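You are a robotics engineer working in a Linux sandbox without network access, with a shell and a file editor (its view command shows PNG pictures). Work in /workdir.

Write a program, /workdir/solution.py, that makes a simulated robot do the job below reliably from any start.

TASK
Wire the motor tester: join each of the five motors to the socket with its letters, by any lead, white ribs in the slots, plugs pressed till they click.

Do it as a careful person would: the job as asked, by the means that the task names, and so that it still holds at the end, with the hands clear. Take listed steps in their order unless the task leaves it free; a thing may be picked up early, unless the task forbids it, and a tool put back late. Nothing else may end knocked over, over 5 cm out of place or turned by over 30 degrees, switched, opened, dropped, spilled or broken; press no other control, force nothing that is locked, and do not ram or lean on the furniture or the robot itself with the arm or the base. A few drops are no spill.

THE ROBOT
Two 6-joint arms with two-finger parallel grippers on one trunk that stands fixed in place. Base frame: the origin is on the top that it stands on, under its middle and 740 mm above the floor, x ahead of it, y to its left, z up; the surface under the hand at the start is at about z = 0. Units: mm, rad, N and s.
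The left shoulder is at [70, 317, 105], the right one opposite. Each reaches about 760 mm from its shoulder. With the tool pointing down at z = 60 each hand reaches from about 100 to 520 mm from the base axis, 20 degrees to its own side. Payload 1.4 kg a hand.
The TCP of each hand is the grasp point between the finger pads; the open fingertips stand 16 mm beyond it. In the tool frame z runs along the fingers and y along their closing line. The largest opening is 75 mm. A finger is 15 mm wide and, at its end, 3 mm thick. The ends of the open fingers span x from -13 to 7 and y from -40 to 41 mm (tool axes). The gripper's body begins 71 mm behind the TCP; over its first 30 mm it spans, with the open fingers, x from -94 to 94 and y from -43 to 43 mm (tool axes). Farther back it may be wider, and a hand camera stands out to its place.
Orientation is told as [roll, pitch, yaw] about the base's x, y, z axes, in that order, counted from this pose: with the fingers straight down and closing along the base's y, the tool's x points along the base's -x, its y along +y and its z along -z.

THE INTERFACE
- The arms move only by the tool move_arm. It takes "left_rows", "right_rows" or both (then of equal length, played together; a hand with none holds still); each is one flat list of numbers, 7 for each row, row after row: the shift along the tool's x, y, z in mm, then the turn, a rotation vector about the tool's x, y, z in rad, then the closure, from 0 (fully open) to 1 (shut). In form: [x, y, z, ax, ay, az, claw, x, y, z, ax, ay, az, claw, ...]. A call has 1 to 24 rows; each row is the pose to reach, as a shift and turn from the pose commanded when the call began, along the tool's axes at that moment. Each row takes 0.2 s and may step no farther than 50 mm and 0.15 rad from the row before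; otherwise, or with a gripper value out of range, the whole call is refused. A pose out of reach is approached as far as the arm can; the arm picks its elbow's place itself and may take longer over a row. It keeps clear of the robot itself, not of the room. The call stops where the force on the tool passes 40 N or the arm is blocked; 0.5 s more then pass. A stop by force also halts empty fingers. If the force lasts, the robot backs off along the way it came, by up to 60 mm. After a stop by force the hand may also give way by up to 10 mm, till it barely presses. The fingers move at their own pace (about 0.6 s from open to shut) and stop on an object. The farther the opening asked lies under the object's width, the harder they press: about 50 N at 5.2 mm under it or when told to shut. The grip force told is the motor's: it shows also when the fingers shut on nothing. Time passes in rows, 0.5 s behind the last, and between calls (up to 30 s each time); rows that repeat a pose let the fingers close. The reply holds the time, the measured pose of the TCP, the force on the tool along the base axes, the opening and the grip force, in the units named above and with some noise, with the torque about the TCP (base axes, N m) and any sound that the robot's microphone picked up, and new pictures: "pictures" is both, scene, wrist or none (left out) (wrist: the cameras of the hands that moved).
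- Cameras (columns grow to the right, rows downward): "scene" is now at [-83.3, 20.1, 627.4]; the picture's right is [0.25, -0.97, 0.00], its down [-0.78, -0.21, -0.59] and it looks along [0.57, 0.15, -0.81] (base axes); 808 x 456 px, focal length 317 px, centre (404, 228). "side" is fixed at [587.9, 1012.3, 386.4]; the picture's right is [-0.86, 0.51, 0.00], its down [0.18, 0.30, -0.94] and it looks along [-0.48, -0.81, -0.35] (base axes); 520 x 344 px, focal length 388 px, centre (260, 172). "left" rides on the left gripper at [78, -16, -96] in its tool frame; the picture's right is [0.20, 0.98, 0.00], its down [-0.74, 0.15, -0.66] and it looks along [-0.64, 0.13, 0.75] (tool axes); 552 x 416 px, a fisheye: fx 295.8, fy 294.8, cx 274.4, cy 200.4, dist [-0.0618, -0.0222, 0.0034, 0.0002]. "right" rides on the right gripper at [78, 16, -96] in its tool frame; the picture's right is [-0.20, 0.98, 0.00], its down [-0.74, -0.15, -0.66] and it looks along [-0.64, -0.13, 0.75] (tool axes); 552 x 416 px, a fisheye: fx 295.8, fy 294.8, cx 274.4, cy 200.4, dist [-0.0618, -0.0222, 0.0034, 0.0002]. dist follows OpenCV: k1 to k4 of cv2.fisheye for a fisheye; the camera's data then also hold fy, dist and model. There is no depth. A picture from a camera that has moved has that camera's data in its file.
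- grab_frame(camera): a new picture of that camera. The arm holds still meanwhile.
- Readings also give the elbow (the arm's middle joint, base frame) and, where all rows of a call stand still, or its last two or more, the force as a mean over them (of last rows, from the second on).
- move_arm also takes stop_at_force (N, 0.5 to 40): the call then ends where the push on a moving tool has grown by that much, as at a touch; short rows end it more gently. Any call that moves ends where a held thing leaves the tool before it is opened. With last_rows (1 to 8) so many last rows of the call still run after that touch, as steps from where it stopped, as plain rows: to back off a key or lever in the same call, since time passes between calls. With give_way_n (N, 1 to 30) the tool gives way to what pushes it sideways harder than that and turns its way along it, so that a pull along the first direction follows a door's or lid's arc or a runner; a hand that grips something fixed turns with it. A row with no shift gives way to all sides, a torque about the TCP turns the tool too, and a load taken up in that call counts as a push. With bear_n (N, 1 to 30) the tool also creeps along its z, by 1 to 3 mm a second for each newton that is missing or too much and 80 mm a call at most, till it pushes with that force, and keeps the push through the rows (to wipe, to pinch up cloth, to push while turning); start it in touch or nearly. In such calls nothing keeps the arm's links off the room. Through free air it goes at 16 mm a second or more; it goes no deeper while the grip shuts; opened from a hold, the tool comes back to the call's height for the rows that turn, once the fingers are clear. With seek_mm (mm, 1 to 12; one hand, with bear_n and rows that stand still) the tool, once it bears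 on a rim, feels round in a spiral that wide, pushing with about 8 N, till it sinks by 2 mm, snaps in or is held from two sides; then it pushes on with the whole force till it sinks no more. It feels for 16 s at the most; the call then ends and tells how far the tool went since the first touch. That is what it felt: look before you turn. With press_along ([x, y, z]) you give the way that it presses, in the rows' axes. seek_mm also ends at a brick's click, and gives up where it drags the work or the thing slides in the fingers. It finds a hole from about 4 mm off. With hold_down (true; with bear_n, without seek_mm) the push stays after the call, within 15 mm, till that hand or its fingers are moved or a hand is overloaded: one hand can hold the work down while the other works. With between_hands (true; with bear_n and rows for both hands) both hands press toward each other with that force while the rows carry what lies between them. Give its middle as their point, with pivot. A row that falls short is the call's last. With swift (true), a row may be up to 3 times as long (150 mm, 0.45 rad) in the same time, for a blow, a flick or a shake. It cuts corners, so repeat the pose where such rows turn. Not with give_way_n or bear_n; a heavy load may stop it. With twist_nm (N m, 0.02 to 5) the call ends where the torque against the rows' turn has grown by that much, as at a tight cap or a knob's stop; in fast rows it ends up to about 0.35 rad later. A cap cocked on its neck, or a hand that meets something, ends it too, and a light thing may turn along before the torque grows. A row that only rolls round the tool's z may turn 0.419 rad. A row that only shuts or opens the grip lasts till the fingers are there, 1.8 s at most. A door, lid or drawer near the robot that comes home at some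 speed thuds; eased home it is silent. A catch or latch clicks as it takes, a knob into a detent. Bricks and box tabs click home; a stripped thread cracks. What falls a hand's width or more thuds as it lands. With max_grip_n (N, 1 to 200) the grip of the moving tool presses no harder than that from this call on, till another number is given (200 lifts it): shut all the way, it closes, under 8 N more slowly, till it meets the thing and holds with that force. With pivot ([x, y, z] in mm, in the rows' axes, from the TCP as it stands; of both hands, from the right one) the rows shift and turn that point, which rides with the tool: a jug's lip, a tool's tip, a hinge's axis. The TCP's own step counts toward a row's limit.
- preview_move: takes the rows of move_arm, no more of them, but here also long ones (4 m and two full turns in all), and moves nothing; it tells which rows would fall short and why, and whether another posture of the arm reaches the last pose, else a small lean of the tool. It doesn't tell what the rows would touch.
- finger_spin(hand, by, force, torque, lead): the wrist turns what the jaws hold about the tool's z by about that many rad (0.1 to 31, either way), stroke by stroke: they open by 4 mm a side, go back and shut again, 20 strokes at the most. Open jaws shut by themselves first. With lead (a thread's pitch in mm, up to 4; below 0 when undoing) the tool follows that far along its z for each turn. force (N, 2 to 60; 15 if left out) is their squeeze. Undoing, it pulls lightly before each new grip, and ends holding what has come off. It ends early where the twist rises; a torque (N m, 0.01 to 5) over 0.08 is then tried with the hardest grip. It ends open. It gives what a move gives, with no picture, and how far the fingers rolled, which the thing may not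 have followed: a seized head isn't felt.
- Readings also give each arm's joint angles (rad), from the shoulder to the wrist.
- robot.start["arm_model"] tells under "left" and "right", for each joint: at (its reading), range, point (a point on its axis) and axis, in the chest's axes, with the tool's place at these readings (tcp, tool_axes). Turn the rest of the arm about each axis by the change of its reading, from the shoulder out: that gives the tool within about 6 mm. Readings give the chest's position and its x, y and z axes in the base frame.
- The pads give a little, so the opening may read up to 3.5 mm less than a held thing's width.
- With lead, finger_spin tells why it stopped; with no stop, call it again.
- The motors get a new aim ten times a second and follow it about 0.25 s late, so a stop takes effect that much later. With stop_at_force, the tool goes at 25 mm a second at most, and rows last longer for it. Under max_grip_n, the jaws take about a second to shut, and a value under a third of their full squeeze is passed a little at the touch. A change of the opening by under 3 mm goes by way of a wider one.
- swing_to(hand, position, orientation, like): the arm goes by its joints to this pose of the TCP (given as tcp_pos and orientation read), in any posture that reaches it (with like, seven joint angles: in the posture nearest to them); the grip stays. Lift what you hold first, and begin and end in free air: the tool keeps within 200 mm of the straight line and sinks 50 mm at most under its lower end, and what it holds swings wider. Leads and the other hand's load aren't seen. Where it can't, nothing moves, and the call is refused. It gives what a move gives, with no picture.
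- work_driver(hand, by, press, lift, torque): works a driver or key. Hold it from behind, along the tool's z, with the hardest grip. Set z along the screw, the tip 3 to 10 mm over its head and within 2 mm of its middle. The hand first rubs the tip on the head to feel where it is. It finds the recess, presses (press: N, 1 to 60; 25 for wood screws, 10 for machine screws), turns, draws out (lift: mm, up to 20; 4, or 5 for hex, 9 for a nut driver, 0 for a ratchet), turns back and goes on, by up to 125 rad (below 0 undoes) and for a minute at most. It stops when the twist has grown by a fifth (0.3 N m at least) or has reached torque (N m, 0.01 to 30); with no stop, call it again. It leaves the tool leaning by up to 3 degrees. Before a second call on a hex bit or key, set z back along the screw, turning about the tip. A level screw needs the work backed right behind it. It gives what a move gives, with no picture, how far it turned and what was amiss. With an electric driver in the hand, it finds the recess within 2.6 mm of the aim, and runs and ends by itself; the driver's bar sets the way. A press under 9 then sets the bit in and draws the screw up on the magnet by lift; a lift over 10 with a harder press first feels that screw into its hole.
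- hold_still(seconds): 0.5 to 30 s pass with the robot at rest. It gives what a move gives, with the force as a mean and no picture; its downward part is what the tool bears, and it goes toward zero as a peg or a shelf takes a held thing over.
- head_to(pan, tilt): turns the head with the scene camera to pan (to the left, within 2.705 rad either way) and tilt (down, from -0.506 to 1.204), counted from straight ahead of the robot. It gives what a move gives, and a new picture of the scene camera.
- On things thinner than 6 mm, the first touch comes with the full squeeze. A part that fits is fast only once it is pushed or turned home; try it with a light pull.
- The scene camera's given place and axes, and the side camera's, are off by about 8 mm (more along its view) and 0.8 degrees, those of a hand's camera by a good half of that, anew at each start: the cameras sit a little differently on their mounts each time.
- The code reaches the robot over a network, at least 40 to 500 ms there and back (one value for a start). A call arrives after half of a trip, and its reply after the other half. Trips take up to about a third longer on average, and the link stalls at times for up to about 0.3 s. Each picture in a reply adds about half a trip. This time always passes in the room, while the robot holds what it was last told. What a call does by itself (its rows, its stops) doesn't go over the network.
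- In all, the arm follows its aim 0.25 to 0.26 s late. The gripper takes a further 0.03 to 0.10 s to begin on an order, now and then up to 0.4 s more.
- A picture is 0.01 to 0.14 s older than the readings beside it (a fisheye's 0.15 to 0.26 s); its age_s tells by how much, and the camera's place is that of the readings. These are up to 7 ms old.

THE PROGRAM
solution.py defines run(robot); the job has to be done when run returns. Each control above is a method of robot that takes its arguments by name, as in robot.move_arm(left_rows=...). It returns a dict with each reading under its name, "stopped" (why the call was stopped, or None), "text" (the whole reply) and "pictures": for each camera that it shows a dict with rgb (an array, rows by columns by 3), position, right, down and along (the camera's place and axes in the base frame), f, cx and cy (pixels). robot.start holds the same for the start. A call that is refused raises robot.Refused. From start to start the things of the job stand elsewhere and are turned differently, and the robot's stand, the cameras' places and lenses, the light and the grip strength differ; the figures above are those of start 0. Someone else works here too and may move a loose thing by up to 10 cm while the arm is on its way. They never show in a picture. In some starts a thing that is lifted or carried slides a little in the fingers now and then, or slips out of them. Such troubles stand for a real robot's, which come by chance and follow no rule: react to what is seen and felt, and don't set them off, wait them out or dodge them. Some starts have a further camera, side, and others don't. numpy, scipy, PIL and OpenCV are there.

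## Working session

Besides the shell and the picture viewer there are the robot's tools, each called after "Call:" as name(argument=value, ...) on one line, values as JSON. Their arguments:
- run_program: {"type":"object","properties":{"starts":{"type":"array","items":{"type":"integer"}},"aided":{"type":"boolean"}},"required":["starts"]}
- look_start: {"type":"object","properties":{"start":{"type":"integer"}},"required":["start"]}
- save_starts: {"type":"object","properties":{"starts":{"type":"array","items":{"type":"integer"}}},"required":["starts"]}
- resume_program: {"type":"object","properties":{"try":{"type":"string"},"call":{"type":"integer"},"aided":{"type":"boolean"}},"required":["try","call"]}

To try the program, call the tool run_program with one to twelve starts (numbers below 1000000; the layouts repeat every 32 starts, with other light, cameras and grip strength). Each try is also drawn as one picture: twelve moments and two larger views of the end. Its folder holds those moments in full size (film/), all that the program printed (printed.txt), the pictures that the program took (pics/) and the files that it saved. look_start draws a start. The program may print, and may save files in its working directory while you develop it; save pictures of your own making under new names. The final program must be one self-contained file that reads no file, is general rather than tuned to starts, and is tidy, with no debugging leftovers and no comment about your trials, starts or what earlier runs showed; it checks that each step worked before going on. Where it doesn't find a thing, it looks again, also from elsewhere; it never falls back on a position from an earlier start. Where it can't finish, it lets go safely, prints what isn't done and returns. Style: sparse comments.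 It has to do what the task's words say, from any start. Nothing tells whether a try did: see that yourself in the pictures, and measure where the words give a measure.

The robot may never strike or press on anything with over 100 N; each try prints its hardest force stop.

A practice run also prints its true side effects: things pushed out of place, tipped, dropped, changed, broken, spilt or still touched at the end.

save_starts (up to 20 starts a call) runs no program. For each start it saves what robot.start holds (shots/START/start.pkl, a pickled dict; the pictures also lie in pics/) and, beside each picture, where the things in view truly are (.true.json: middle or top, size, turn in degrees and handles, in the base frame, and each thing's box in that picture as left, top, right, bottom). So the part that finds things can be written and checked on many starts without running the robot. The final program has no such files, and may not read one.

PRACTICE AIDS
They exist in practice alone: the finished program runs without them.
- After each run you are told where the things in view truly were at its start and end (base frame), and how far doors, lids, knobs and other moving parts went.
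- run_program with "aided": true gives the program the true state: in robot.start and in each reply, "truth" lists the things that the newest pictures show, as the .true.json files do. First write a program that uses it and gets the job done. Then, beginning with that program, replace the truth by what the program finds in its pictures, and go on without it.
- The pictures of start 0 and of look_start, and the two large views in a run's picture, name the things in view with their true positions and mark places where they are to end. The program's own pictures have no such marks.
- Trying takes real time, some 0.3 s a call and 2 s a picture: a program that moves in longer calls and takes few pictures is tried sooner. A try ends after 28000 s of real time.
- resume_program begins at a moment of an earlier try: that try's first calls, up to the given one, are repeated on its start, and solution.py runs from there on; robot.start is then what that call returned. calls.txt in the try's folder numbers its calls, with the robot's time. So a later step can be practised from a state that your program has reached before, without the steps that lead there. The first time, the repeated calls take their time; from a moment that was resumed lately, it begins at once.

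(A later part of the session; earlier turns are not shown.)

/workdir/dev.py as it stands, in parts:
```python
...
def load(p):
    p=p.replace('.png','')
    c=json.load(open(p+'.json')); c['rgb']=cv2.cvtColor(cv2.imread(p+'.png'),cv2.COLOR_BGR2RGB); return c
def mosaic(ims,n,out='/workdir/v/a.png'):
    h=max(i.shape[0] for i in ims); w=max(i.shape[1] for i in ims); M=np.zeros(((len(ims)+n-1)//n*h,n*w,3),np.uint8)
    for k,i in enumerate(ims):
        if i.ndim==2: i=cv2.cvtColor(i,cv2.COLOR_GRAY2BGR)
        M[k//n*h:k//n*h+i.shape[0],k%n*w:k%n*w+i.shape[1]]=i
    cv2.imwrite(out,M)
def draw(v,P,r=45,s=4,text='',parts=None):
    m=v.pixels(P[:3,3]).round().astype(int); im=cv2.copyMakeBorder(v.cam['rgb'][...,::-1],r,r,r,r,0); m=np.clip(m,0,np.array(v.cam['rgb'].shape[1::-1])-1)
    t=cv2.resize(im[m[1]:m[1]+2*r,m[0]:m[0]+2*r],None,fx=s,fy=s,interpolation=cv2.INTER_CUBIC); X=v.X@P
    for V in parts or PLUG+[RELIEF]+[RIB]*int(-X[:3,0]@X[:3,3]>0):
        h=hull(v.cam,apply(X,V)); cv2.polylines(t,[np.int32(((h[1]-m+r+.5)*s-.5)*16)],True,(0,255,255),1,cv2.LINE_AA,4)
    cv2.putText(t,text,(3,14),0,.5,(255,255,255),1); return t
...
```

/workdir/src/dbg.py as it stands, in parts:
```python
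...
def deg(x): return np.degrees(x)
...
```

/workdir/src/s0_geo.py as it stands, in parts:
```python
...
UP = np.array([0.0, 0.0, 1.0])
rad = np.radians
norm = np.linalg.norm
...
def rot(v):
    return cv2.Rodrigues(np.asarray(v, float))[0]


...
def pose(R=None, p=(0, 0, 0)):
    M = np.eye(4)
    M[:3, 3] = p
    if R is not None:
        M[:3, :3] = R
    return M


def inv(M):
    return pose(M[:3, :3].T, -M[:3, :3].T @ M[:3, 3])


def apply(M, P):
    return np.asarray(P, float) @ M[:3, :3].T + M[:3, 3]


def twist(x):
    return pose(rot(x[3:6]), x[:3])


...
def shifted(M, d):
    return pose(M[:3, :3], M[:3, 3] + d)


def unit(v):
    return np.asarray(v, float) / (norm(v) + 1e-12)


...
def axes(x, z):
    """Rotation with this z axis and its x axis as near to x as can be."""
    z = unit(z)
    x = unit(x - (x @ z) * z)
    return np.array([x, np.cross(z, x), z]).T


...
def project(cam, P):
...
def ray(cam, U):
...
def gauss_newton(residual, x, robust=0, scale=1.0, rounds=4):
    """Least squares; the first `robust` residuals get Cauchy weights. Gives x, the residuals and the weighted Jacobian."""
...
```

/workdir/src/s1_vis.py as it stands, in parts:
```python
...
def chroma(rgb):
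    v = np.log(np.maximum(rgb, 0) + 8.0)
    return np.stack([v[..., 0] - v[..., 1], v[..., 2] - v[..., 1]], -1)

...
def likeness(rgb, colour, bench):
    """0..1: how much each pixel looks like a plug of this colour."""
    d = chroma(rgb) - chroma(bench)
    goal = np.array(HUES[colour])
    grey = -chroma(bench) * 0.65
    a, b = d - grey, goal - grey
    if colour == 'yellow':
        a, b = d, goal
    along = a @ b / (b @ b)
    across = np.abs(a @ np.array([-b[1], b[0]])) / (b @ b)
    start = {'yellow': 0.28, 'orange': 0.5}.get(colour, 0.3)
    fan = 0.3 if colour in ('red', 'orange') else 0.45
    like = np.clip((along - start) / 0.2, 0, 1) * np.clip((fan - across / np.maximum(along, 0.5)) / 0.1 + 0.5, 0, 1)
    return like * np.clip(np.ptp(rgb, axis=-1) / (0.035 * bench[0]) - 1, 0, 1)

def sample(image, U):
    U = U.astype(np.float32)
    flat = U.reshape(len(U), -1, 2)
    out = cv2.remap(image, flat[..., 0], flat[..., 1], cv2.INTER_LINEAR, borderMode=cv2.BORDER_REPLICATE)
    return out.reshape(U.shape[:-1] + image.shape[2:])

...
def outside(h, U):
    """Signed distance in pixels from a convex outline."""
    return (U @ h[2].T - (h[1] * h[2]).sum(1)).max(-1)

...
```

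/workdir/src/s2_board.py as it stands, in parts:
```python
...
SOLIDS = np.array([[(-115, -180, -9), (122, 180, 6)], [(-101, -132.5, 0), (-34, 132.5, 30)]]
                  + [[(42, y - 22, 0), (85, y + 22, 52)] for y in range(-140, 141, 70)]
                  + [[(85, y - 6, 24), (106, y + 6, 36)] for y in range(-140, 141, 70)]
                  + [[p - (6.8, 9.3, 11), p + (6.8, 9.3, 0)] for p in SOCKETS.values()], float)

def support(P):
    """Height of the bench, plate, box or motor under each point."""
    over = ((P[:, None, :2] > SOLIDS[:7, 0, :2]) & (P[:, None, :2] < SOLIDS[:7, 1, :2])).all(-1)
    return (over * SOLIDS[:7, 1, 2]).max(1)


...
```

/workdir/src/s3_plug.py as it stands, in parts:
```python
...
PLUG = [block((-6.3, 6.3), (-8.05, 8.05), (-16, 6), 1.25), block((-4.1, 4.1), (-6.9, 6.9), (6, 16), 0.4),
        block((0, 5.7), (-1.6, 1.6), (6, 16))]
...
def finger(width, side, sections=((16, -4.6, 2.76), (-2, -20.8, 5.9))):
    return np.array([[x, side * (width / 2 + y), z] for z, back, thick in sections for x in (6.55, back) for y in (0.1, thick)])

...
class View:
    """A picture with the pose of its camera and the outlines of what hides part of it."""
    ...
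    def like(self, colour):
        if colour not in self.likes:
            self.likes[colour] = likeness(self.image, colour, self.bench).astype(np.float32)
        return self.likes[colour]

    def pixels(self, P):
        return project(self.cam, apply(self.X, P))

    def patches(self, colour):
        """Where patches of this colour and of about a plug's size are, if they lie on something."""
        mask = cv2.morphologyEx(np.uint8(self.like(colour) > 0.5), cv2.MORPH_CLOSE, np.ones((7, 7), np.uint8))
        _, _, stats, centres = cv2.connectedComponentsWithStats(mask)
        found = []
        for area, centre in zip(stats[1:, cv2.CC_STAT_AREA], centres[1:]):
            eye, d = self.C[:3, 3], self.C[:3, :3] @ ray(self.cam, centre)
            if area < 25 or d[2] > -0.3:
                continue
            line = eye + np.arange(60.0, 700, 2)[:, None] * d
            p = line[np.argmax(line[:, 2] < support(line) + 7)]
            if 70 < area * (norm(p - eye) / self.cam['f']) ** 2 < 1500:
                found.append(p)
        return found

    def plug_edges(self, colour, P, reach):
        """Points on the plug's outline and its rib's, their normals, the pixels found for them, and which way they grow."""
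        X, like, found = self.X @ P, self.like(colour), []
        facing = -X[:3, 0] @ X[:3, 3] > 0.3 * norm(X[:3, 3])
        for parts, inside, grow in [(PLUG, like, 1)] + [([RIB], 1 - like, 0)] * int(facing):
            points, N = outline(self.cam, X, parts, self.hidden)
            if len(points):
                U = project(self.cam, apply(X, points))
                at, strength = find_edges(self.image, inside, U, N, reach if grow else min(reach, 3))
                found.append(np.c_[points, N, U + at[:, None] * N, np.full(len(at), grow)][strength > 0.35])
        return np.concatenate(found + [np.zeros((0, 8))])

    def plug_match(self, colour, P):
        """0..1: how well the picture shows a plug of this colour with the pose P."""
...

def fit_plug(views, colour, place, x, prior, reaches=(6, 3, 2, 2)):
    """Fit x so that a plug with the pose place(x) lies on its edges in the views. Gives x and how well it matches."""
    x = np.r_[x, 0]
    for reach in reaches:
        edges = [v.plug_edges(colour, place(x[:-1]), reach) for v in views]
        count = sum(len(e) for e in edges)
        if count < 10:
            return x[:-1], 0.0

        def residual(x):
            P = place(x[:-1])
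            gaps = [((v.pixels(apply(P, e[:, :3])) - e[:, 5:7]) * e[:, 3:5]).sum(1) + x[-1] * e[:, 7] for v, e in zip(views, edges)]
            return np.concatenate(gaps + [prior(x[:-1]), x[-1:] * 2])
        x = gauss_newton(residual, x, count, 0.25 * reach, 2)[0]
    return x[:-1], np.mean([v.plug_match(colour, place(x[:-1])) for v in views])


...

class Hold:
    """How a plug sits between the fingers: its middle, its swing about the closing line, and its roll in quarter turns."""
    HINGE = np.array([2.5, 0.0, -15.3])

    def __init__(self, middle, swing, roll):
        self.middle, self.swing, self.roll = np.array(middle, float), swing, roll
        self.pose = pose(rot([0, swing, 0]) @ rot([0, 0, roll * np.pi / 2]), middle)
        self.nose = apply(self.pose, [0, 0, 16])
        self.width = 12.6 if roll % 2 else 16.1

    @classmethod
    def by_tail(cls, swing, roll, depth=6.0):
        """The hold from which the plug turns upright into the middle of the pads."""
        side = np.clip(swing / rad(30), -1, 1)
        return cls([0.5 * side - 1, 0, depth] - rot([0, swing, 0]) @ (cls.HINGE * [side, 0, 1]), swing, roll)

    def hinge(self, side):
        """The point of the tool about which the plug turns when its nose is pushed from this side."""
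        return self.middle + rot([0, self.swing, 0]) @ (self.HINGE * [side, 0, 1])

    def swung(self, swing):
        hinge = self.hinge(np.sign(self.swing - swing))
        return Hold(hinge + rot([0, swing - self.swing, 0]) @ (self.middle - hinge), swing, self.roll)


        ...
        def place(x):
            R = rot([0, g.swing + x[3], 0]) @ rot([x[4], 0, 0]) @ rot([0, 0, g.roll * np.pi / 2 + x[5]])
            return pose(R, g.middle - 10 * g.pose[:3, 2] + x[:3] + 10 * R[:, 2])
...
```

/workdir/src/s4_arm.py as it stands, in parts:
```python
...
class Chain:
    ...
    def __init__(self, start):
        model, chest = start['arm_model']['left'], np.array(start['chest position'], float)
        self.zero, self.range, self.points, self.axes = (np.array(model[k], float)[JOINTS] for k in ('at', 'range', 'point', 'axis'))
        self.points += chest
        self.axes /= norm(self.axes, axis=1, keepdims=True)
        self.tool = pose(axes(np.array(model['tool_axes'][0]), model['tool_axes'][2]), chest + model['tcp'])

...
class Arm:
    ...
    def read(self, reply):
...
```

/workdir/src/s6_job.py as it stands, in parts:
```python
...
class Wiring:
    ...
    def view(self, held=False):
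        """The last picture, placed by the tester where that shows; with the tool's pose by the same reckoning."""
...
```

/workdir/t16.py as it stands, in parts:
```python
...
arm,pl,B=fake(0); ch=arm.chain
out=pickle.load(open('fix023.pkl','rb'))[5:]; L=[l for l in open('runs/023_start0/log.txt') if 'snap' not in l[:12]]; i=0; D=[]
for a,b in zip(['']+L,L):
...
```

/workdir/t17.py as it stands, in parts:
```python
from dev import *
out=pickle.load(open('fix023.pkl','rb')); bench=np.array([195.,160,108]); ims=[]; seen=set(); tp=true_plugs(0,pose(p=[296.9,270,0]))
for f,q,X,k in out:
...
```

View /workdir/v/a.png

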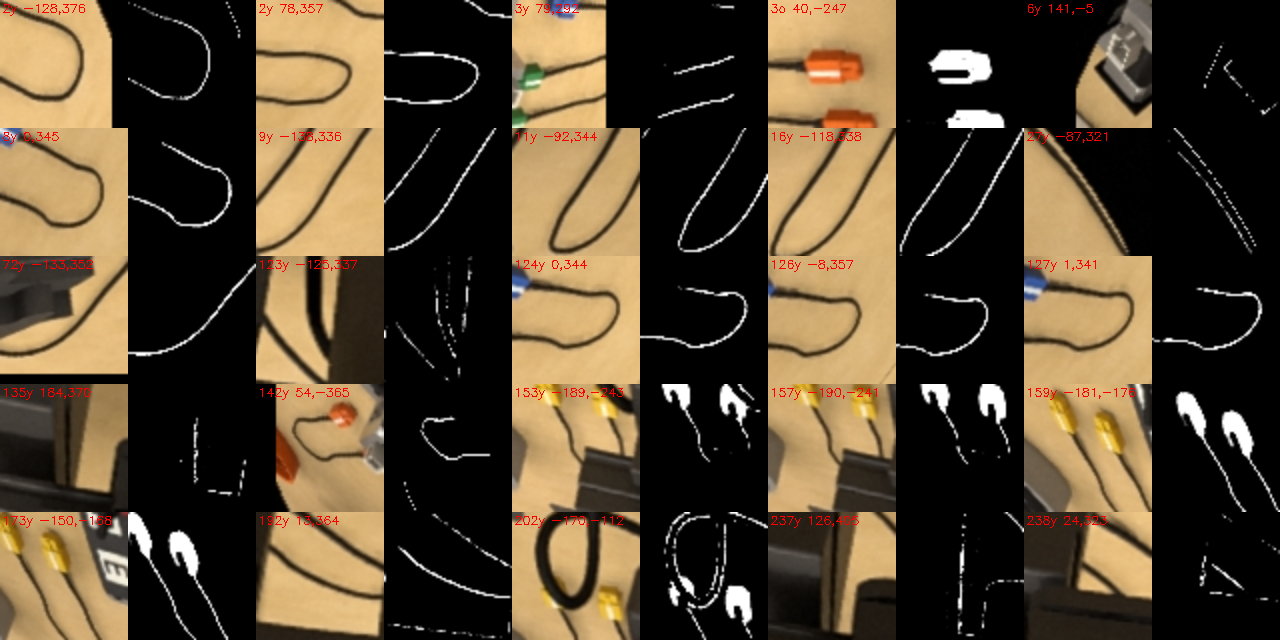

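```bash
cd /workdir && cp src/s3_plug.py src/old_s3.txt && python - <<'E'
s=open('src/s1_vis.py').read()
s=s.replace('''    d = chroma(rgb) - chroma(bench)
''','''    rgb = cv2.GaussianBlur(rgb, (0, 0), 1.0 if colour == 'yellow' else 0.6)
    d = chroma(rgb) - chroma(bench)
''')
open('src/s1_vis.py','w').write(s)
s=open('src/s2_board.py').read()
s=s.replace('''def support(P):
    """Height of the bench, plate, box or motor under each point."""
    over = ((P[:, None, :2] > SOLIDS[:7, 0, :2]) & (P[:, None, :2] < SOLIDS[:7, 1, :2])).all(-1)
''','''def support(P, margin=0.0):
    """Height of the bench, plate, box or motor under each point."""
    over = ((P[:, None, :2] > SOLIDS[:7, 0, :2] + margin) & (P[:, None, :2] < SOLIDS[:7, 1, :2] - margin)).all(-1)
''')
open('src/s2_board.py','w').write(s)
s=open('src/s3_plug.py').read()
a=s.index('    def patches(self, colour):'); b=s.index('    def plug_edges(')
s=s[:a]+'''    def shows(self, p):
        """Whether the point is well within the picture and not behind a finger."""
        u = self.pixels(p)
        return norm(u - [self.cam['cx'], self.cam['cy']]) < 260 and 20 < u[1] < 290 and all(outside(h, u) > 10 for h in self.hidden)

    def patches(self, colour):
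        """Where patches of this colour and of about a plug's size are, if they lie on something; the likeliest first."""
        mask = cv2.morphologyEx(np.uint8(self.like(colour) > 0.5), cv2.MORPH_OPEN, np.ones((3, 3), np.uint8))
        mask = cv2.morphologyEx(mask, cv2.MORPH_CLOSE, np.ones((9, 9), np.uint8))
        _, _, stats, centres = cv2.connectedComponentsWithStats(mask)
        found = []
        for area, centre in zip(stats[1:, cv2.CC_STAT_AREA], centres[1:]):
            eye, d = self.C[:3, 3], self.C[:3, :3] @ ray(self.cam, centre)
            if area < 25 or d[2] > -0.3:
                continue
            line = eye + np.arange(60.0, 700, 2)[:, None] * d
            p = line[np.argmax(line[:, 2] < support(line) + 8)]
            size = area * (norm(p - eye) / self.cam['f']) ** 2
            if 80 < size < 1500:
                found.append((abs(np.log(size / 480)), p))
        return [p for _, p in sorted(found, key=lambda f: f[0])]

'''+s[b:]
a=s.index('def fit_plug('); b=s.index('class Hold:')
s=s[:a].rstrip()+'''

    def rib_evidence(self, colour, P):
        """Above 0 if the white rib shows where the pose P has it, below 0 if it should and doesn't."""
        X = self.X @ P
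        facing = -X[:3, 0] @ unit(apply(X, [6.3, 0, -5]))
        U = project(self.cam, apply(X, [[[6.3, y, z] for z in np.linspace(-13, 3, 9)] for y in (0, -4.6, 4.6)]))
        shown = np.all([outside(h, U[0]) > 1 for h in self.hidden] + [np.ones(9, bool)], 0)
        if facing < 0.15 or shown.sum() < 4:
            return 0.0
        I = sample(self.image, U)[:, shown]
        pale = I.min(-1) / (I.max(-1) + 4)
        brighter = I[0].min(-1) > I[1:].min((0, 2)) + 4
        return min(1, (facing - 0.15) / 0.25) * (np.mean(np.clip((pale[0] - pale[1:].min(0)) / 0.25, 0, 1) * brighter) - 0.5)


def fit_plug(views, colour, place, x, prior, reaches=(6, 3, 2, 2)):
    """Fit x so that a plug with the pose place(x) lies on its edges in the views. Gives x and how well it matches.

    The first view counts as exact; the others may be off by a pixel or two.
    """
    n = len(x)
    x = np.r_[x, np.zeros(2 * len(views) - 1)]

    def poses(x):
        P = place(x[:n])
        return [P] + [shifted(P, v.C[:3, :2] @ d) for v, d in zip(views[1:], x[n + 1:].reshape(-1, 2))]
    for reach in reaches:
        edges = [v.plug_edges(colour, P, reach) for v, P in zip(views, poses(x))]
        count = sum(len(e) for e in edges)
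        if count < 10:
            return x[:n], 0.0

        def residual(x):
            gaps = [((v.pixels(apply(P, e[:, :3])) - e[:, 5:7]) * e[:, 3:5]).sum(1) + x[n] * e[:, 7]
                    for v, P, e in zip(views, poses(x), edges)]
            return np.concatenate(gaps + [prior(x[:n]), x[n:n + 1] * 3, x[n + 1:] * 1.5])
        x = gauss_newton(residual, x, count, 0.25 * reach, 2)[0]
    return x[:n], np.mean([v.plug_match(colour, P) + 0.15 * v.rib_evidence(colour, P) for v, P in zip(views, poses(x))])


SKIN = np.concatenate([V[:8] + t * (V[8:] - V[:8]) for V in PLUG[:2] for t in (0, 0.33, 0.67, 1)])


def height_over_support(P):
    points = apply(P, SKIN)
    return (points[:, 2] - support(points, 2)).min()


def slid(view, P, height):
    """The pose P moved along the line of sight to this height."""
    d = P[:3, 3] - view.C[:3, 3]
    return shifted(P, d * (height - P[2, 3]) / d[2])


def refit_plug(views, colour, P, stiffness=(0.02, 0.02, 0.02, 2, 2, 2), contact=0.6, reaches=(6, 3, 2, 2)):
    """The best pose near P. Pictures tell distance poorly, so the plug is drawn toward what it would lie on."""
    floor = support(apply(P, SKIN), 2)

    def prior(x):
        gap = (apply(P @ twist(x), SKIN)[:, 2] - floor).min()
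        return np.r_[x * stiffness, contact * 8 * np.tanh(gap / 8) if gap > 0 else contact * gap]
    x, match = fit_plug(views, colour, lambda x: P @ twist(x), np.zeros(6), prior, reaches)
    return P @ twist(x), match


def rolled(P, angle):
    return P @ pose(rot([0, 0, angle]))


def guess_plug(view, colour, p):
    """A few poses, with different axes, that suit the patch at p."""
    guesses = [pose(rot([0, 0, yaw]) @ rot([0, dip, 0]) @ axes(UP, [1, 0, 0]) @ rot([0, 0, roll]), p)
               for yaw in rad(np.arange(0, 360, 20)) for dip in rad([0, 30, 60]) for roll in rad([0, 90])]
    guesses = [slid(view, P, P[2, 3] - np.clip(height_over_support(P), -14, 9)) for P in guesses]
    guesses.sort(key=lambda P: -view.plug_match(colour, P))
    guesses = guesses[:6] + [P @ pose(rot([np.pi, 0, 0])) for P in guesses[:2]]
    fits = sorted((refit_plug([view], colour, P, reaches=(6, 3, 2)) for P in guesses), key=lambda f: -f[1])
    kept = []
    for P, match in fits:
        if match > fits[0][1] - 0.12 and all(P[:3, 2] @ Q[:3, 2] < np.cos(rad(18)) for Q in kept):
            kept.append(P)
    return kept[:3]


def identify_plug(views, colour, guesses):
    """Poses near these, with any roll, and how well each matches the views; the best first."""
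    fits = [refit_plug(views, colour, P, reaches=(7, 4, 2)) for P in guesses] if len(views) > 1 else [(P, 0) for P in guesses]
    fits = sorted(fits, key=lambda f: -f[1])[:2]
    fits = [refit_plug(views, colour, rolled(P, roll), reaches=(4, 2, 2))
            for k, (P, _) in enumerate(fits) for roll in rad(np.arange(0, 360, 90 if k else 45))]
    return sorted(fits, key=lambda f: -f[1])


'''+s[b:]
open('src/s3_plug.py','w').write(s)
E
cat > mk023.py <<'E'
from dev import *
import re
out=pickle.load(open('fix023.pkl','rb')); V=pickle.load(open('runs/023_start0/views.pkl','rb')); L=open('runs/023_start0/log.txt').read().split('\n')
pos={tuple(json.load(open(f.replace('.png','.json')))['position']):(f,X) for f,q,X,k in out}; P0=np.array(list(pos)); vals=list(pos.values())
D=[];att=0
for a,b in zip(L,L[1:]):
    if a.startswith('=='): att+=1; col=a.split()[1]
    if b.startswith('      snap'):
        n=int(b.split()[1]); text,cam,png,C,bench,hidden,P=V[n]; f,X=vals[norm(P0-cam['position'],axis=1).argmin()]
        T=[(np.array(m[0].split(),float)+[9.1,1.9,0],float(m[1]),float(m[2])) for m in re.findall(r'<\[(.*?)\] y(\S+) t(\S+)>',a)]
        D.append(dict(n=n,kind=text.split()[0],att=att,colour=col,cam=cam,png=png,C=inv(X),Cold=C,bench=bench,hidden=hidden,P=P,truth=T))
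pickle.dump(D,open('d023.pkl','wb'))
E
python mk023.py; cat >> dev.py <<'E'
def mkview(d,C=None):
    cam=dict(d['cam'],rgb=cv2.imdecode(d['png'],1)); return View(cam,d['C'] if C is None else C,d['bench'],d['hidden'])
def perr(P,T):
    c,yaw,tilt=min(T,key=lambda t:norm(t[0]-P[:3,3])); w=-P[:3,1]; y=rad(yaw)
    return P[:3,3]-c, deg(np.arccos(-P[2,2]))-tilt, deg(np.arcsin(np.clip(w@[-np.sin(y),np.cos(y),0],-1,1))), w@[np.cos(y),np.sin(y),0]
E
cat > t18.py <<'E'
from dev import *
D=pickle.load(open('d023.pkl','rb')); groups={}
for d in D:
    if d['kind']=='plug': groups.setdefault((d['att'],tuple(np.round(min(d['truth'],key=lambda t:norm(t[0]-d['P'][:3,3]))[0]/12))),[]).append(d)
seen={}; ims=[]
for key,g in groups.items():
    k2=(g[0]['colour'],key[1]); seen[k2]=seen.get(k2,0)+1
    if seen[k2]>1: continue
    col=g[0]['colour']; views=[mkview(d) for d in g]; t=time.time(); v=views[0]
    ps=v.patches(col)
    if not ps: print('no patch',g[0]['n']); continue
    p=min(ps,key=lambda p:norm(p-g[0]['P'][:3,3])); F=identify_plug([v],col,guess_plug(v,col,p)); s=''
    for vs in ([v],views[::-1])[:len(views)]:
        if len(vs)>1: F=identify_plug(vs,col,guess_plug(v,col,p))
        P,m=F[0]; e=perr(P,g[-1]['truth']); alt=max([mm for Q,mm in F if Q[:3,0]@P[:3,0]<.7],default=0)
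        s+=f" | {m:.2f}/{alt:.2f} d{e[0]} dt{e[1]:.0f} dy{e[2]:.0f} w{e[3]:.1f} rib{P[:3,0]} gap{height_over_support(P):.1f}"
    print(g[0]['n'],col,f'{time.time()-t:.1f}s',s); ims+=[draw(u,P,r=40,s=2,text=str(g[0]['n'])) for u in views[:2]]
mosaic(ims,8)
E
python t18.py | sed 's/  */ /g'
```

```text
0 green 0.4s | 0.85/0.69 d[-4.8 -1.6 1. ] dt-13 dy-1 w1.0 rib[ 0. -0.2 1. ] gap-0.5
1 green 0.4s | 0.86/0.72 d[-4.9 -1.1 -0.1] dt-4 dy-1 w1.0 rib[ 0. -0.1 1. ] gap-0.9
5 green 0.9s | 0.87/0.84 d[-3. -0.3 0.5] dt7 dy7 w-0.0 rib[ 1. 0.3 -0. ] gap-0.4 | 0.84/0.83 d[-1.2 0.1 0.4] dt1 dy0 w0.2 rib[0.9 0.3 0.2] gap0.3
44 red 0.4s | 0.91/0.72 d[-3. -1.1 0.7] dt-8 dy-1 w1.0 rib[ 0. -0.1 1. ] gap-0.4
45 red 0.4s | 0.87/0.70 d[-2.8 -0.7 0.7] dt-4 dy0 w1.0 rib[-0.1 -0.1 1. ] gap-0.5
54 red 1.1s | 0.81/0.78 d[-3.4 0.3 -2.7] dt-1 dy28 w0.8 rib[ 0.3 -0.3 -0.9] gap-0.1 | 0.85/0.82 d[-2.1 0.3 -1.3] dt1 dy1 w0.6 rib[-0.8 -0.2 -0.5] gap-0.2
74 red 1.0s | 0.87/0.84 d[-2.1 0.1 0.7] dt-2 dy-0 w1.0 rib[ 0. -0. -1.] gap-0.0 | 0.74/0.71 d[-1.3 -1.3 11.3] dt50 dy49 w-0.1 rib[-0.9 0.5 -0. ] gap-0.3
95 red 1.1s | 0.86/0.85 d[-2.1 0.3 0.1] dt-3 dy1 w1.0 rib[-0. -0.1 -1. ] gap0.0 | 0.72/0.72 d[-1.7 -1.5 7. ] dt40 dy0 w-1.0 rib[-0.4 -0.4 -0.8] gap-1.3
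105 yellow 0.4s | 0.81/0.68 d[-2.6 0.1 -0.3] dt-1 dy-0 w1.0 rib[0. 0. 1.] gap-0.7
106 yellow 0.4s | 0.85/0.72 d[-2.6 0.5 0.1] dt-5 dy-2 w1.0 rib[0. 0.1 1. ] gap-0.8
114 yellow 1.2s | 0.90/0.78 d[-2. -0.5 1.5] dt-10 dy4 w0.9 rib[-0.3 -0.7 0.6] gap-0.6 | 0.90/0.77 d[-1.5 0.2 0.3] dt-7 dy3 w0.9 rib[-0.3 -0.7 0.6] gap-1.5
118 yellow 1.2s | 0.78/0.76 d[-2.5 -0.6 1.7] dt4 dy5 w-0.1 rib[-0.9 0.4 -0.1] gap0.0 | 0.74/0.74 d[-2.3 0.3 0.8] dt5 dy0 w-0.1 rib[-0.9 0.4 -0. ] gap-0.8
122 yellow 1.0s | 0.72/0.64 d[-2. 0.5 -0.2] dt2 dy-1 w1.0 rib[-0.2 0.1 1. ] gap-0.7 | 0.76/0.64 d[-2. 0.8 -0.5] dt0 dy-1 w1.0 rib[-0.2 0.1 1. ] gap-0.4
132 blue 0.5s | 0.87/0.71 d[-1.7 -0.6 0.5] dt-10 dy-0 w1.0 rib[ 0. -0.2 1. ] gap-0.9
133 blue 0.4s | 0.85/0.71 d[-2.8 -0.7 0.3] dt-1 dy-0 w1.0 rib[ 0.2 -0. 1. ] gap-1.3
147 blue 1.0s | 0.87/0.72 d[-3.1 -0.4 1.5] dt-9 dy4 w1.0 rib[0.1 0.7 0.7] gap-0.6 | 0.86/0.71 d[-2.7 -0.2 1.2] dt-6 dy3 w1.0 rib[0.1 0.7 0.7] gap-0.6
148 blue 1.0s | 0.84/0.72 d[-3.3 0.3 2.9] dt-12 dy0 w1.0 rib[0.1 0.5 0.8] gap-0.7 | 0.85/0.67 d[-2.8 0.2 1.8] dt-5 dy1 w1.0 rib[0. 0.4 0.9] gap-0.4
155 blue 0.9s | 0.89/0.77 d[-1.6 -0.6 2.1] dt-8 dy6 w0.9 rib[0.1 0.7 0.7] gap-0.2 | 0.90/0.77 d[-2.3 -0.2 1.4] dt-7 dy5 w0.9 rib[0.1 0.7 0.7] gap-0.8
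160 blue 0.4s | 0.89/0.74 d[-2.4 0. 1.7] dt-8 dy4 w0.9 rib[0.1 0.7 0.7] gap-0.7
169 blue 0.4s | 0.87/0.71 d[-2.2 -0.2 0.5] dt-5 dy-0 w1.0 rib[-0. 0.4 0.9] gap-1.1
170 blue 0.4s | 0.95/0.82 d[-3.2 -0.1 -0.3] dt-6 dy5 w1.0 rib[0. 0.7 0.7] gap-0.3
198 orange 0.4s | 0.84/0.69 d[-0.4 -0.7 -1.4] dt-2 dy-0 w1.0 rib[0. 0. 1.] gap-1.9
199 orange 0.4s | 0.66/0.65 d[-0.6 -2.4 9.7] dt49 dy-0 w1.0 rib[-0.1 -0.7 0.7] gap-0.6
207 orange 0.9s | 0.88/0.74 d[-2.9 -0.1 0.5] dt-5 dy2 w1.0 rib[-0.1 -0.8 0.6] gap-0.6 | 0.89/0.75 d[-2.4 0.2 -0. ] dt-4 dy2 w1.0 rib[-0.1 -0.8 0.6] gap-0.9
216 orange 1.2s | 0.81/0.69 d[-2.6 -0.2 1.4] dt-9 dy3 w1.0 rib[-0.7 -0.3 0.7] gap-1.0 | 0.77/0.65 d[-2.4 0.1 0.4] dt-6 dy3 w1.0 rib[-0.6 -0.3 0.7] gap-1.5
```

View /workdir/v/a.png

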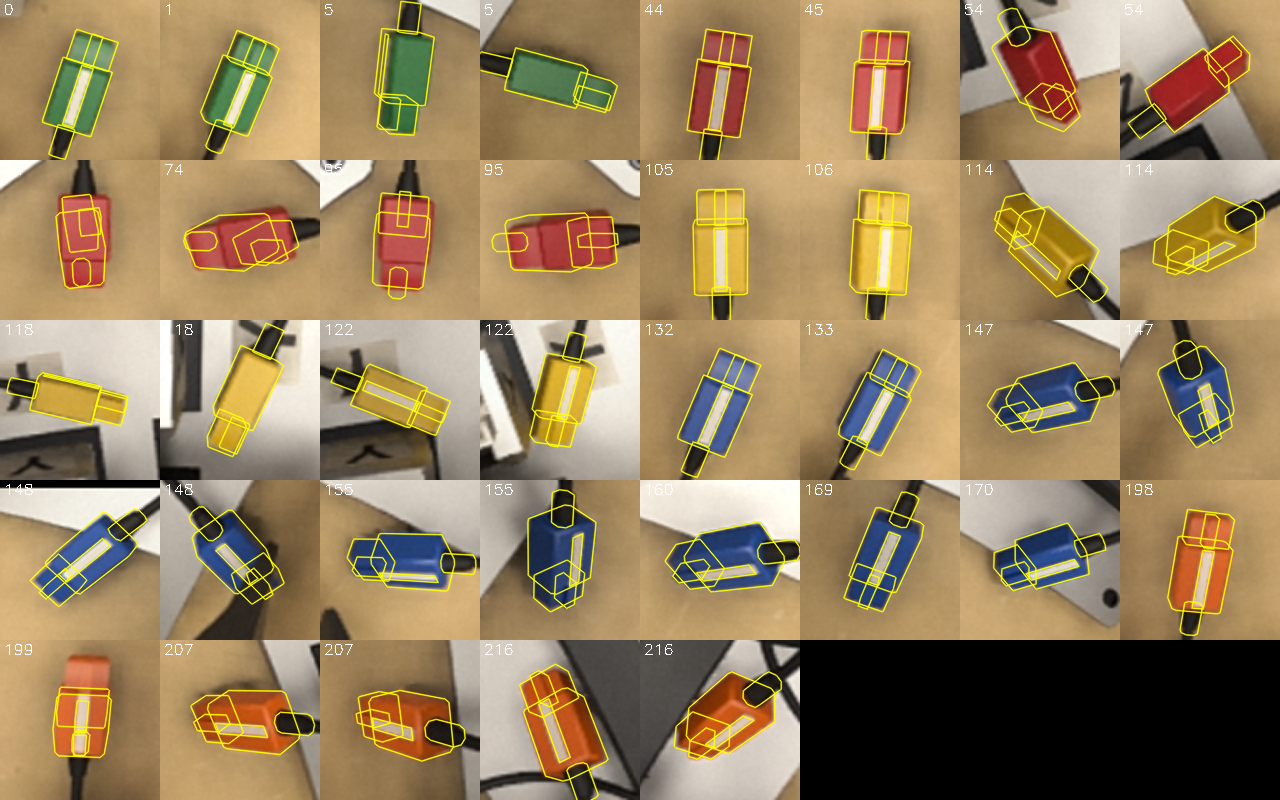

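```bash
cd /workdir; ls; wc -l src/*
```

```text
b.sh
ba.pkl
ba.py
ba2.pkl
ba2.py
boards.pkl
d023.pkl
dev.py
fitfinger.py
fitplug.py
fix023.pkl
mk.sh
mk023.py
obs.pkl
obs023.pkl
pics
runs
shots
show.py
snaps.py
solution.py
src
start0
t1.py
t10.py
t11.py
t12.py
t13.py
t14.py
t15.py
t16.py
t17.py
t18.py
t2.py
t3.py
t4.py
t5.py
t6.py
t7.py
t8.py
t9.py
util.py
v
    46 src/arm0.py
    33 src/base0.py
   181 src/board.py
    23 src/dbg.py
    40 src/exp0.py
    52 src/geo.py
     2 src/k0.py
   205 src/old_s3.txt
   114 src/s0_geo.py
    93 src/s1_vis.py
   147 src/s2_board.py
   246 src/s3_plug.py
   231 src/s4_arm.py
   198 src/s5_plan.py
   337 src/s6_job.py
   104 src/vis.py
    22 src/x0.py
    53 src/x1.py
    26 src/x2.py
    11 src/x3.py
    41 src/x4.py
  2205 total
```

```bash
cd /workdir; cat src/s0_geo.py src/s1_vis.py
```

```text
"""Wires the motor tester with the left arm.

Each plug is picked up where it lies, stood upright between the fingers against the end of the socket box,
and pressed into its socket under the hand camera. All poses are in the tester's frame (mm, rad).
"""
import cv2
import numpy as np
from scipy.optimize import linear_sum_assignment
from scipy.spatial.transform import Rotation

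UP = np.array([0.0, 0.0, 1.0])
rad = np.radians
norm = np.linalg.norm


# ---------------------------------------------------------------- geometry
def rot(v):
    return cv2.Rodrigues(np.asarray(v, float))[0]


def rotvec(R):
    return Rotation.from_matrix(R).as_rotvec()


def pose(R=None, p=(0, 0, 0)):
    M = np.eye(4)
    M[:3, 3] = p
    if R is not None:
        M[:3, :3] = R
    return M


def inv(M):
    return pose(M[:3, :3].T, -M[:3, :3].T @ M[:3, 3])


def apply(M, P):
    return np.asarray(P, float) @ M[:3, :3].T + M[:3, 3]


def twist(x):
    return pose(rot(x[3:6]), x[:3])


def untwist(M):
    return np.r_[M[:3, 3], rotvec(M[:3, :3])]


def shifted(M, d):
    return pose(M[:3, :3], M[:3, 3] + d)


def unit(v):
    return np.asarray(v, float) / (norm(v) + 1e-12)


def from_segment(p, a, b):
    return norm(p - a - np.clip((p - a) @ (b - a) / ((b - a) @ (b - a)), 0, 1) * (b - a))


def heading(angle):
    return np.array([np.cos(angle), np.sin(angle), 0.0])


def axes(x, z):
    """Rotation with this z axis and its x axis as near to x as can be."""
    z = unit(z)
    x = unit(x - (x @ z) * z)
    return np.array([x, np.cross(z, x), z]).T


def leaning(towards, lean):
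    """Tool pointing down with the camera on this side; a positive lean swings the fingertips that way."""
    h = unit([towards[0], towards[1], 0.0])
    return axes(UP * np.sin(lean) + h * np.cos(lean), h * np.sin(lean) - UP * np.cos(lean))


def camera_pose(cam):
    return pose(axes(np.array(cam['right'], float), cam['along']), cam['position'])


def project(cam, P):
    P = np.asarray(P, float)
    if 'dist' not in cam:
        return P[..., :2] / np.maximum(P[..., 2:], 1e-3) * cam['f'] + [cam['cx'], cam['cy']]
    r = np.hypot(P[..., 0], P[..., 1]) + 1e-9
    t = np.minimum(np.arctan2(r, P[..., 2]), 1.5)
    d = t * np.polyval([*cam['dist'][::-1], 1], t * t) / r
    return np.stack([cam['f'] * d * P[..., 0] + cam['cx'], cam['fy'] * d * P[..., 1] + cam['cy']], -1)


def ray(cam, U):
    U = np.asarray(U, float)
    x, y = (U[..., 0] - cam['cx']) / cam['f'], (U[..., 1] - cam['cy']) / cam.get('fy', cam['f'])
    d = np.hypot(x, y) + 1e-9
    t = np.arctan(d)
    if 'dist' in cam:
        for _ in range(10):
            t = d / np.polyval([*cam['dist'][::-1], 1], np.minimum(t * t, 2.2))
    return np.stack([np.sin(t) * x / d, np.sin(t) * y / d, np.cos(t)], -1)


def gauss_newton(residual, x, robust=0, scale=1.0, rounds=4):
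    """Least squares; the first `robust` residuals get Cauchy weights. Gives x, the residuals and the weighted Jacobian."""
    x = np.array(x, float)
    for _ in range(rounds):
        r = residual(x)
        w = np.ones(len(r))
        w[:robust] = (1 + (r[:robust] / scale) ** 2) ** -0.5
        J = np.array([(residual(x + 1e-5 * e) - r) / 1e-5 for e in np.eye(len(x))]).T * w[:, None]
        x -= np.linalg.solve(J.T @ J + 1e-9 * np.eye(len(x)), J.T @ (r * w))
    return x, residual(x), J


# ---------------------------------------------------------------- outlines
HUES = {'red': (0.80, 0.28), 'orange': (0.56, -0.42), 'yellow': (0.04, -0.66), 'green': (-0.58, -0.26), 'blue': (-0.48, 0.86)}

def chroma(rgb):
    v = np.log(np.maximum(rgb, 0) + 8.0)
    return np.stack([v[..., 0] - v[..., 1], v[..., 2] - v[..., 1]], -1)

def bench_colour(rgb):
    small = rgb[::4, ::4].astype(np.float32)
    hsv = cv2.cvtColor(small / 255, cv2.COLOR_RGB2HSV)
    m = (hsv[..., 0] > 22) & (hsv[..., 0] < 55) & (hsv[..., 1] > 0.28) & (hsv[..., 1] < 0.62) & (hsv[..., 2] > 0.4)
    return np.median(small[m], 0) if m.sum() > 300 else None

def likeness(rgb, colour, bench):
    """0..1: how much each pixel looks like a plug of this colour."""
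    rgb = cv2.GaussianBlur(rgb, (0, 0), 1.0 if colour == 'yellow' else 0.6)
    d = chroma(rgb) - chroma(bench)
    goal = np.array(HUES[colour])
    grey = -chroma(bench) * 0.65
    a, b = d - grey, goal - grey
    if colour == 'yellow':
        a, b = d, goal
    along = a @ b / (b @ b)
    across = np.abs(a @ np.array([-b[1], b[0]])) / (b @ b)
    start = {'yellow': 0.28, 'orange': 0.5}.get(colour, 0.3)
    fan = 0.3 if colour in ('red', 'orange') else 0.45
    like = np.clip((along - start) / 0.2, 0, 1) * np.clip((fan - across / np.maximum(along, 0.5)) / 0.1 + 0.5, 0, 1)
    return like * np.clip(np.ptp(rgb, axis=-1) / (0.035 * bench[0]) - 1, 0, 1)

def sample(image, U):
    U = U.astype(np.float32)
    flat = U.reshape(len(U), -1, 2)
    out = cv2.remap(image, flat[..., 0], flat[..., 1], cv2.INTER_LINEAR, borderMode=cv2.BORDER_REPLICATE)
    return out.reshape(U.shape[:-1] + image.shape[2:])

def hull(cam, P):
    U = project(cam, P)
    i = cv2.convexHull(U.astype(np.float32), returnPoints=False).ravel()
    e = np.roll(U[i], -1, 0) - U[i]
    length = norm(e, axis=1) + 1e-9
    return i, U[i], np.c_[e[:, 1], -e[:, 0]] / length[:, None], length

def outside(h, U):
    """Signed distance in pixels from a convex outline."""
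    return (U @ h[2].T - (h[1] * h[2]).sum(1)).max(-1)

def outline(cam, X, parts, hidden=(), step=2.0):
    """Points (part's frame) on the joint outline of convex parts, and their outward normals in the picture."""
    hulls = [hull(cam, apply(X, V)) for V in parts]
    points, normals = [np.zeros((0, 3))], [np.zeros((0, 2))]
    for k, (V, (i, _, n, length)) in enumerate(zip(parts, hulls)):
        for a, b, nn, l in zip(V[i], V[np.roll(i, -1)], n, length):
            if l < 3:
                continue
            m = max(1, int((l - 2) / step))
            t = (1 + (l - 2) * (np.arange(m) + 0.5) / m) / l
            P = a + t[:, None] * (b - a)
            U = project(cam, apply(X, P))
            keep = np.ones(m, bool)
            for j, h in enumerate(hulls):
                if j != k:
                    keep &= outside(h, U + nn * 1.5) > 0.8
            for h in hidden:
                keep &= outside(h, U - nn) > 0.5
            points.append(P[keep])
            normals.append(np.tile(nn, (keep.sum(), 1)))
    return np.concatenate(points), np.concatenate(normals)

def find_edges(image, like, U, N, reach):
    """Offsets along N at which `like` falls off, refined on the colours; and the strength of each."""
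    t = np.arange(-reach - 2, reach + 2.01, 0.5)
    L = sample(like, U[:, None] + t[:, None] * N[:, None])
    S = np.cumsum(np.pad(L, ((0, 0), (1, 0))), 1)
    k = np.arange(4, len(t) - 4)
    fall = ((S[:, k] - S[:, k - 4]) - (S[:, k + 5] - S[:, k + 1])) / 4
    best = np.argmax(fall - 0.15 * (t[k] / reach) ** 2, 1)
    at, strength = t[k][best], fall[np.arange(len(U)), best]
    s = np.arange(-2, 2.01, 0.5)
    for _ in range(2):
        I = sample(image, U[:, None] + (at[:, None] + s)[..., None] * N[:, None])
        inner, outer = I[:, :2].mean(1), I[:, -2:].mean(1)
        d = inner - outer
        mix = ((I - outer[:, None]) * d[:, None]).sum(-1) / ((d * d).sum(-1)[:, None] + 1)
        at = at + np.clip(np.clip(mix[:, 1:-1], -0.1, 1.1).sum(1) * 0.5 - 1.75, -0.7, 0.7)
    return at, strength

def block(x, y, z, bevel=0.0):
    P = [[a, b, c] for c in z for a, b in
         [(x[0] + bevel, y[0]), (x[1] - bevel, y[0]), (x[1], y[0] + bevel), (x[1], y[1] - bevel),
          (x[1] - bevel, y[1]), (x[0] + bevel, y[1]), (x[0], y[1] - bevel), (x[0], y[0] + bevel)]]
    return np.array(P, float)
```

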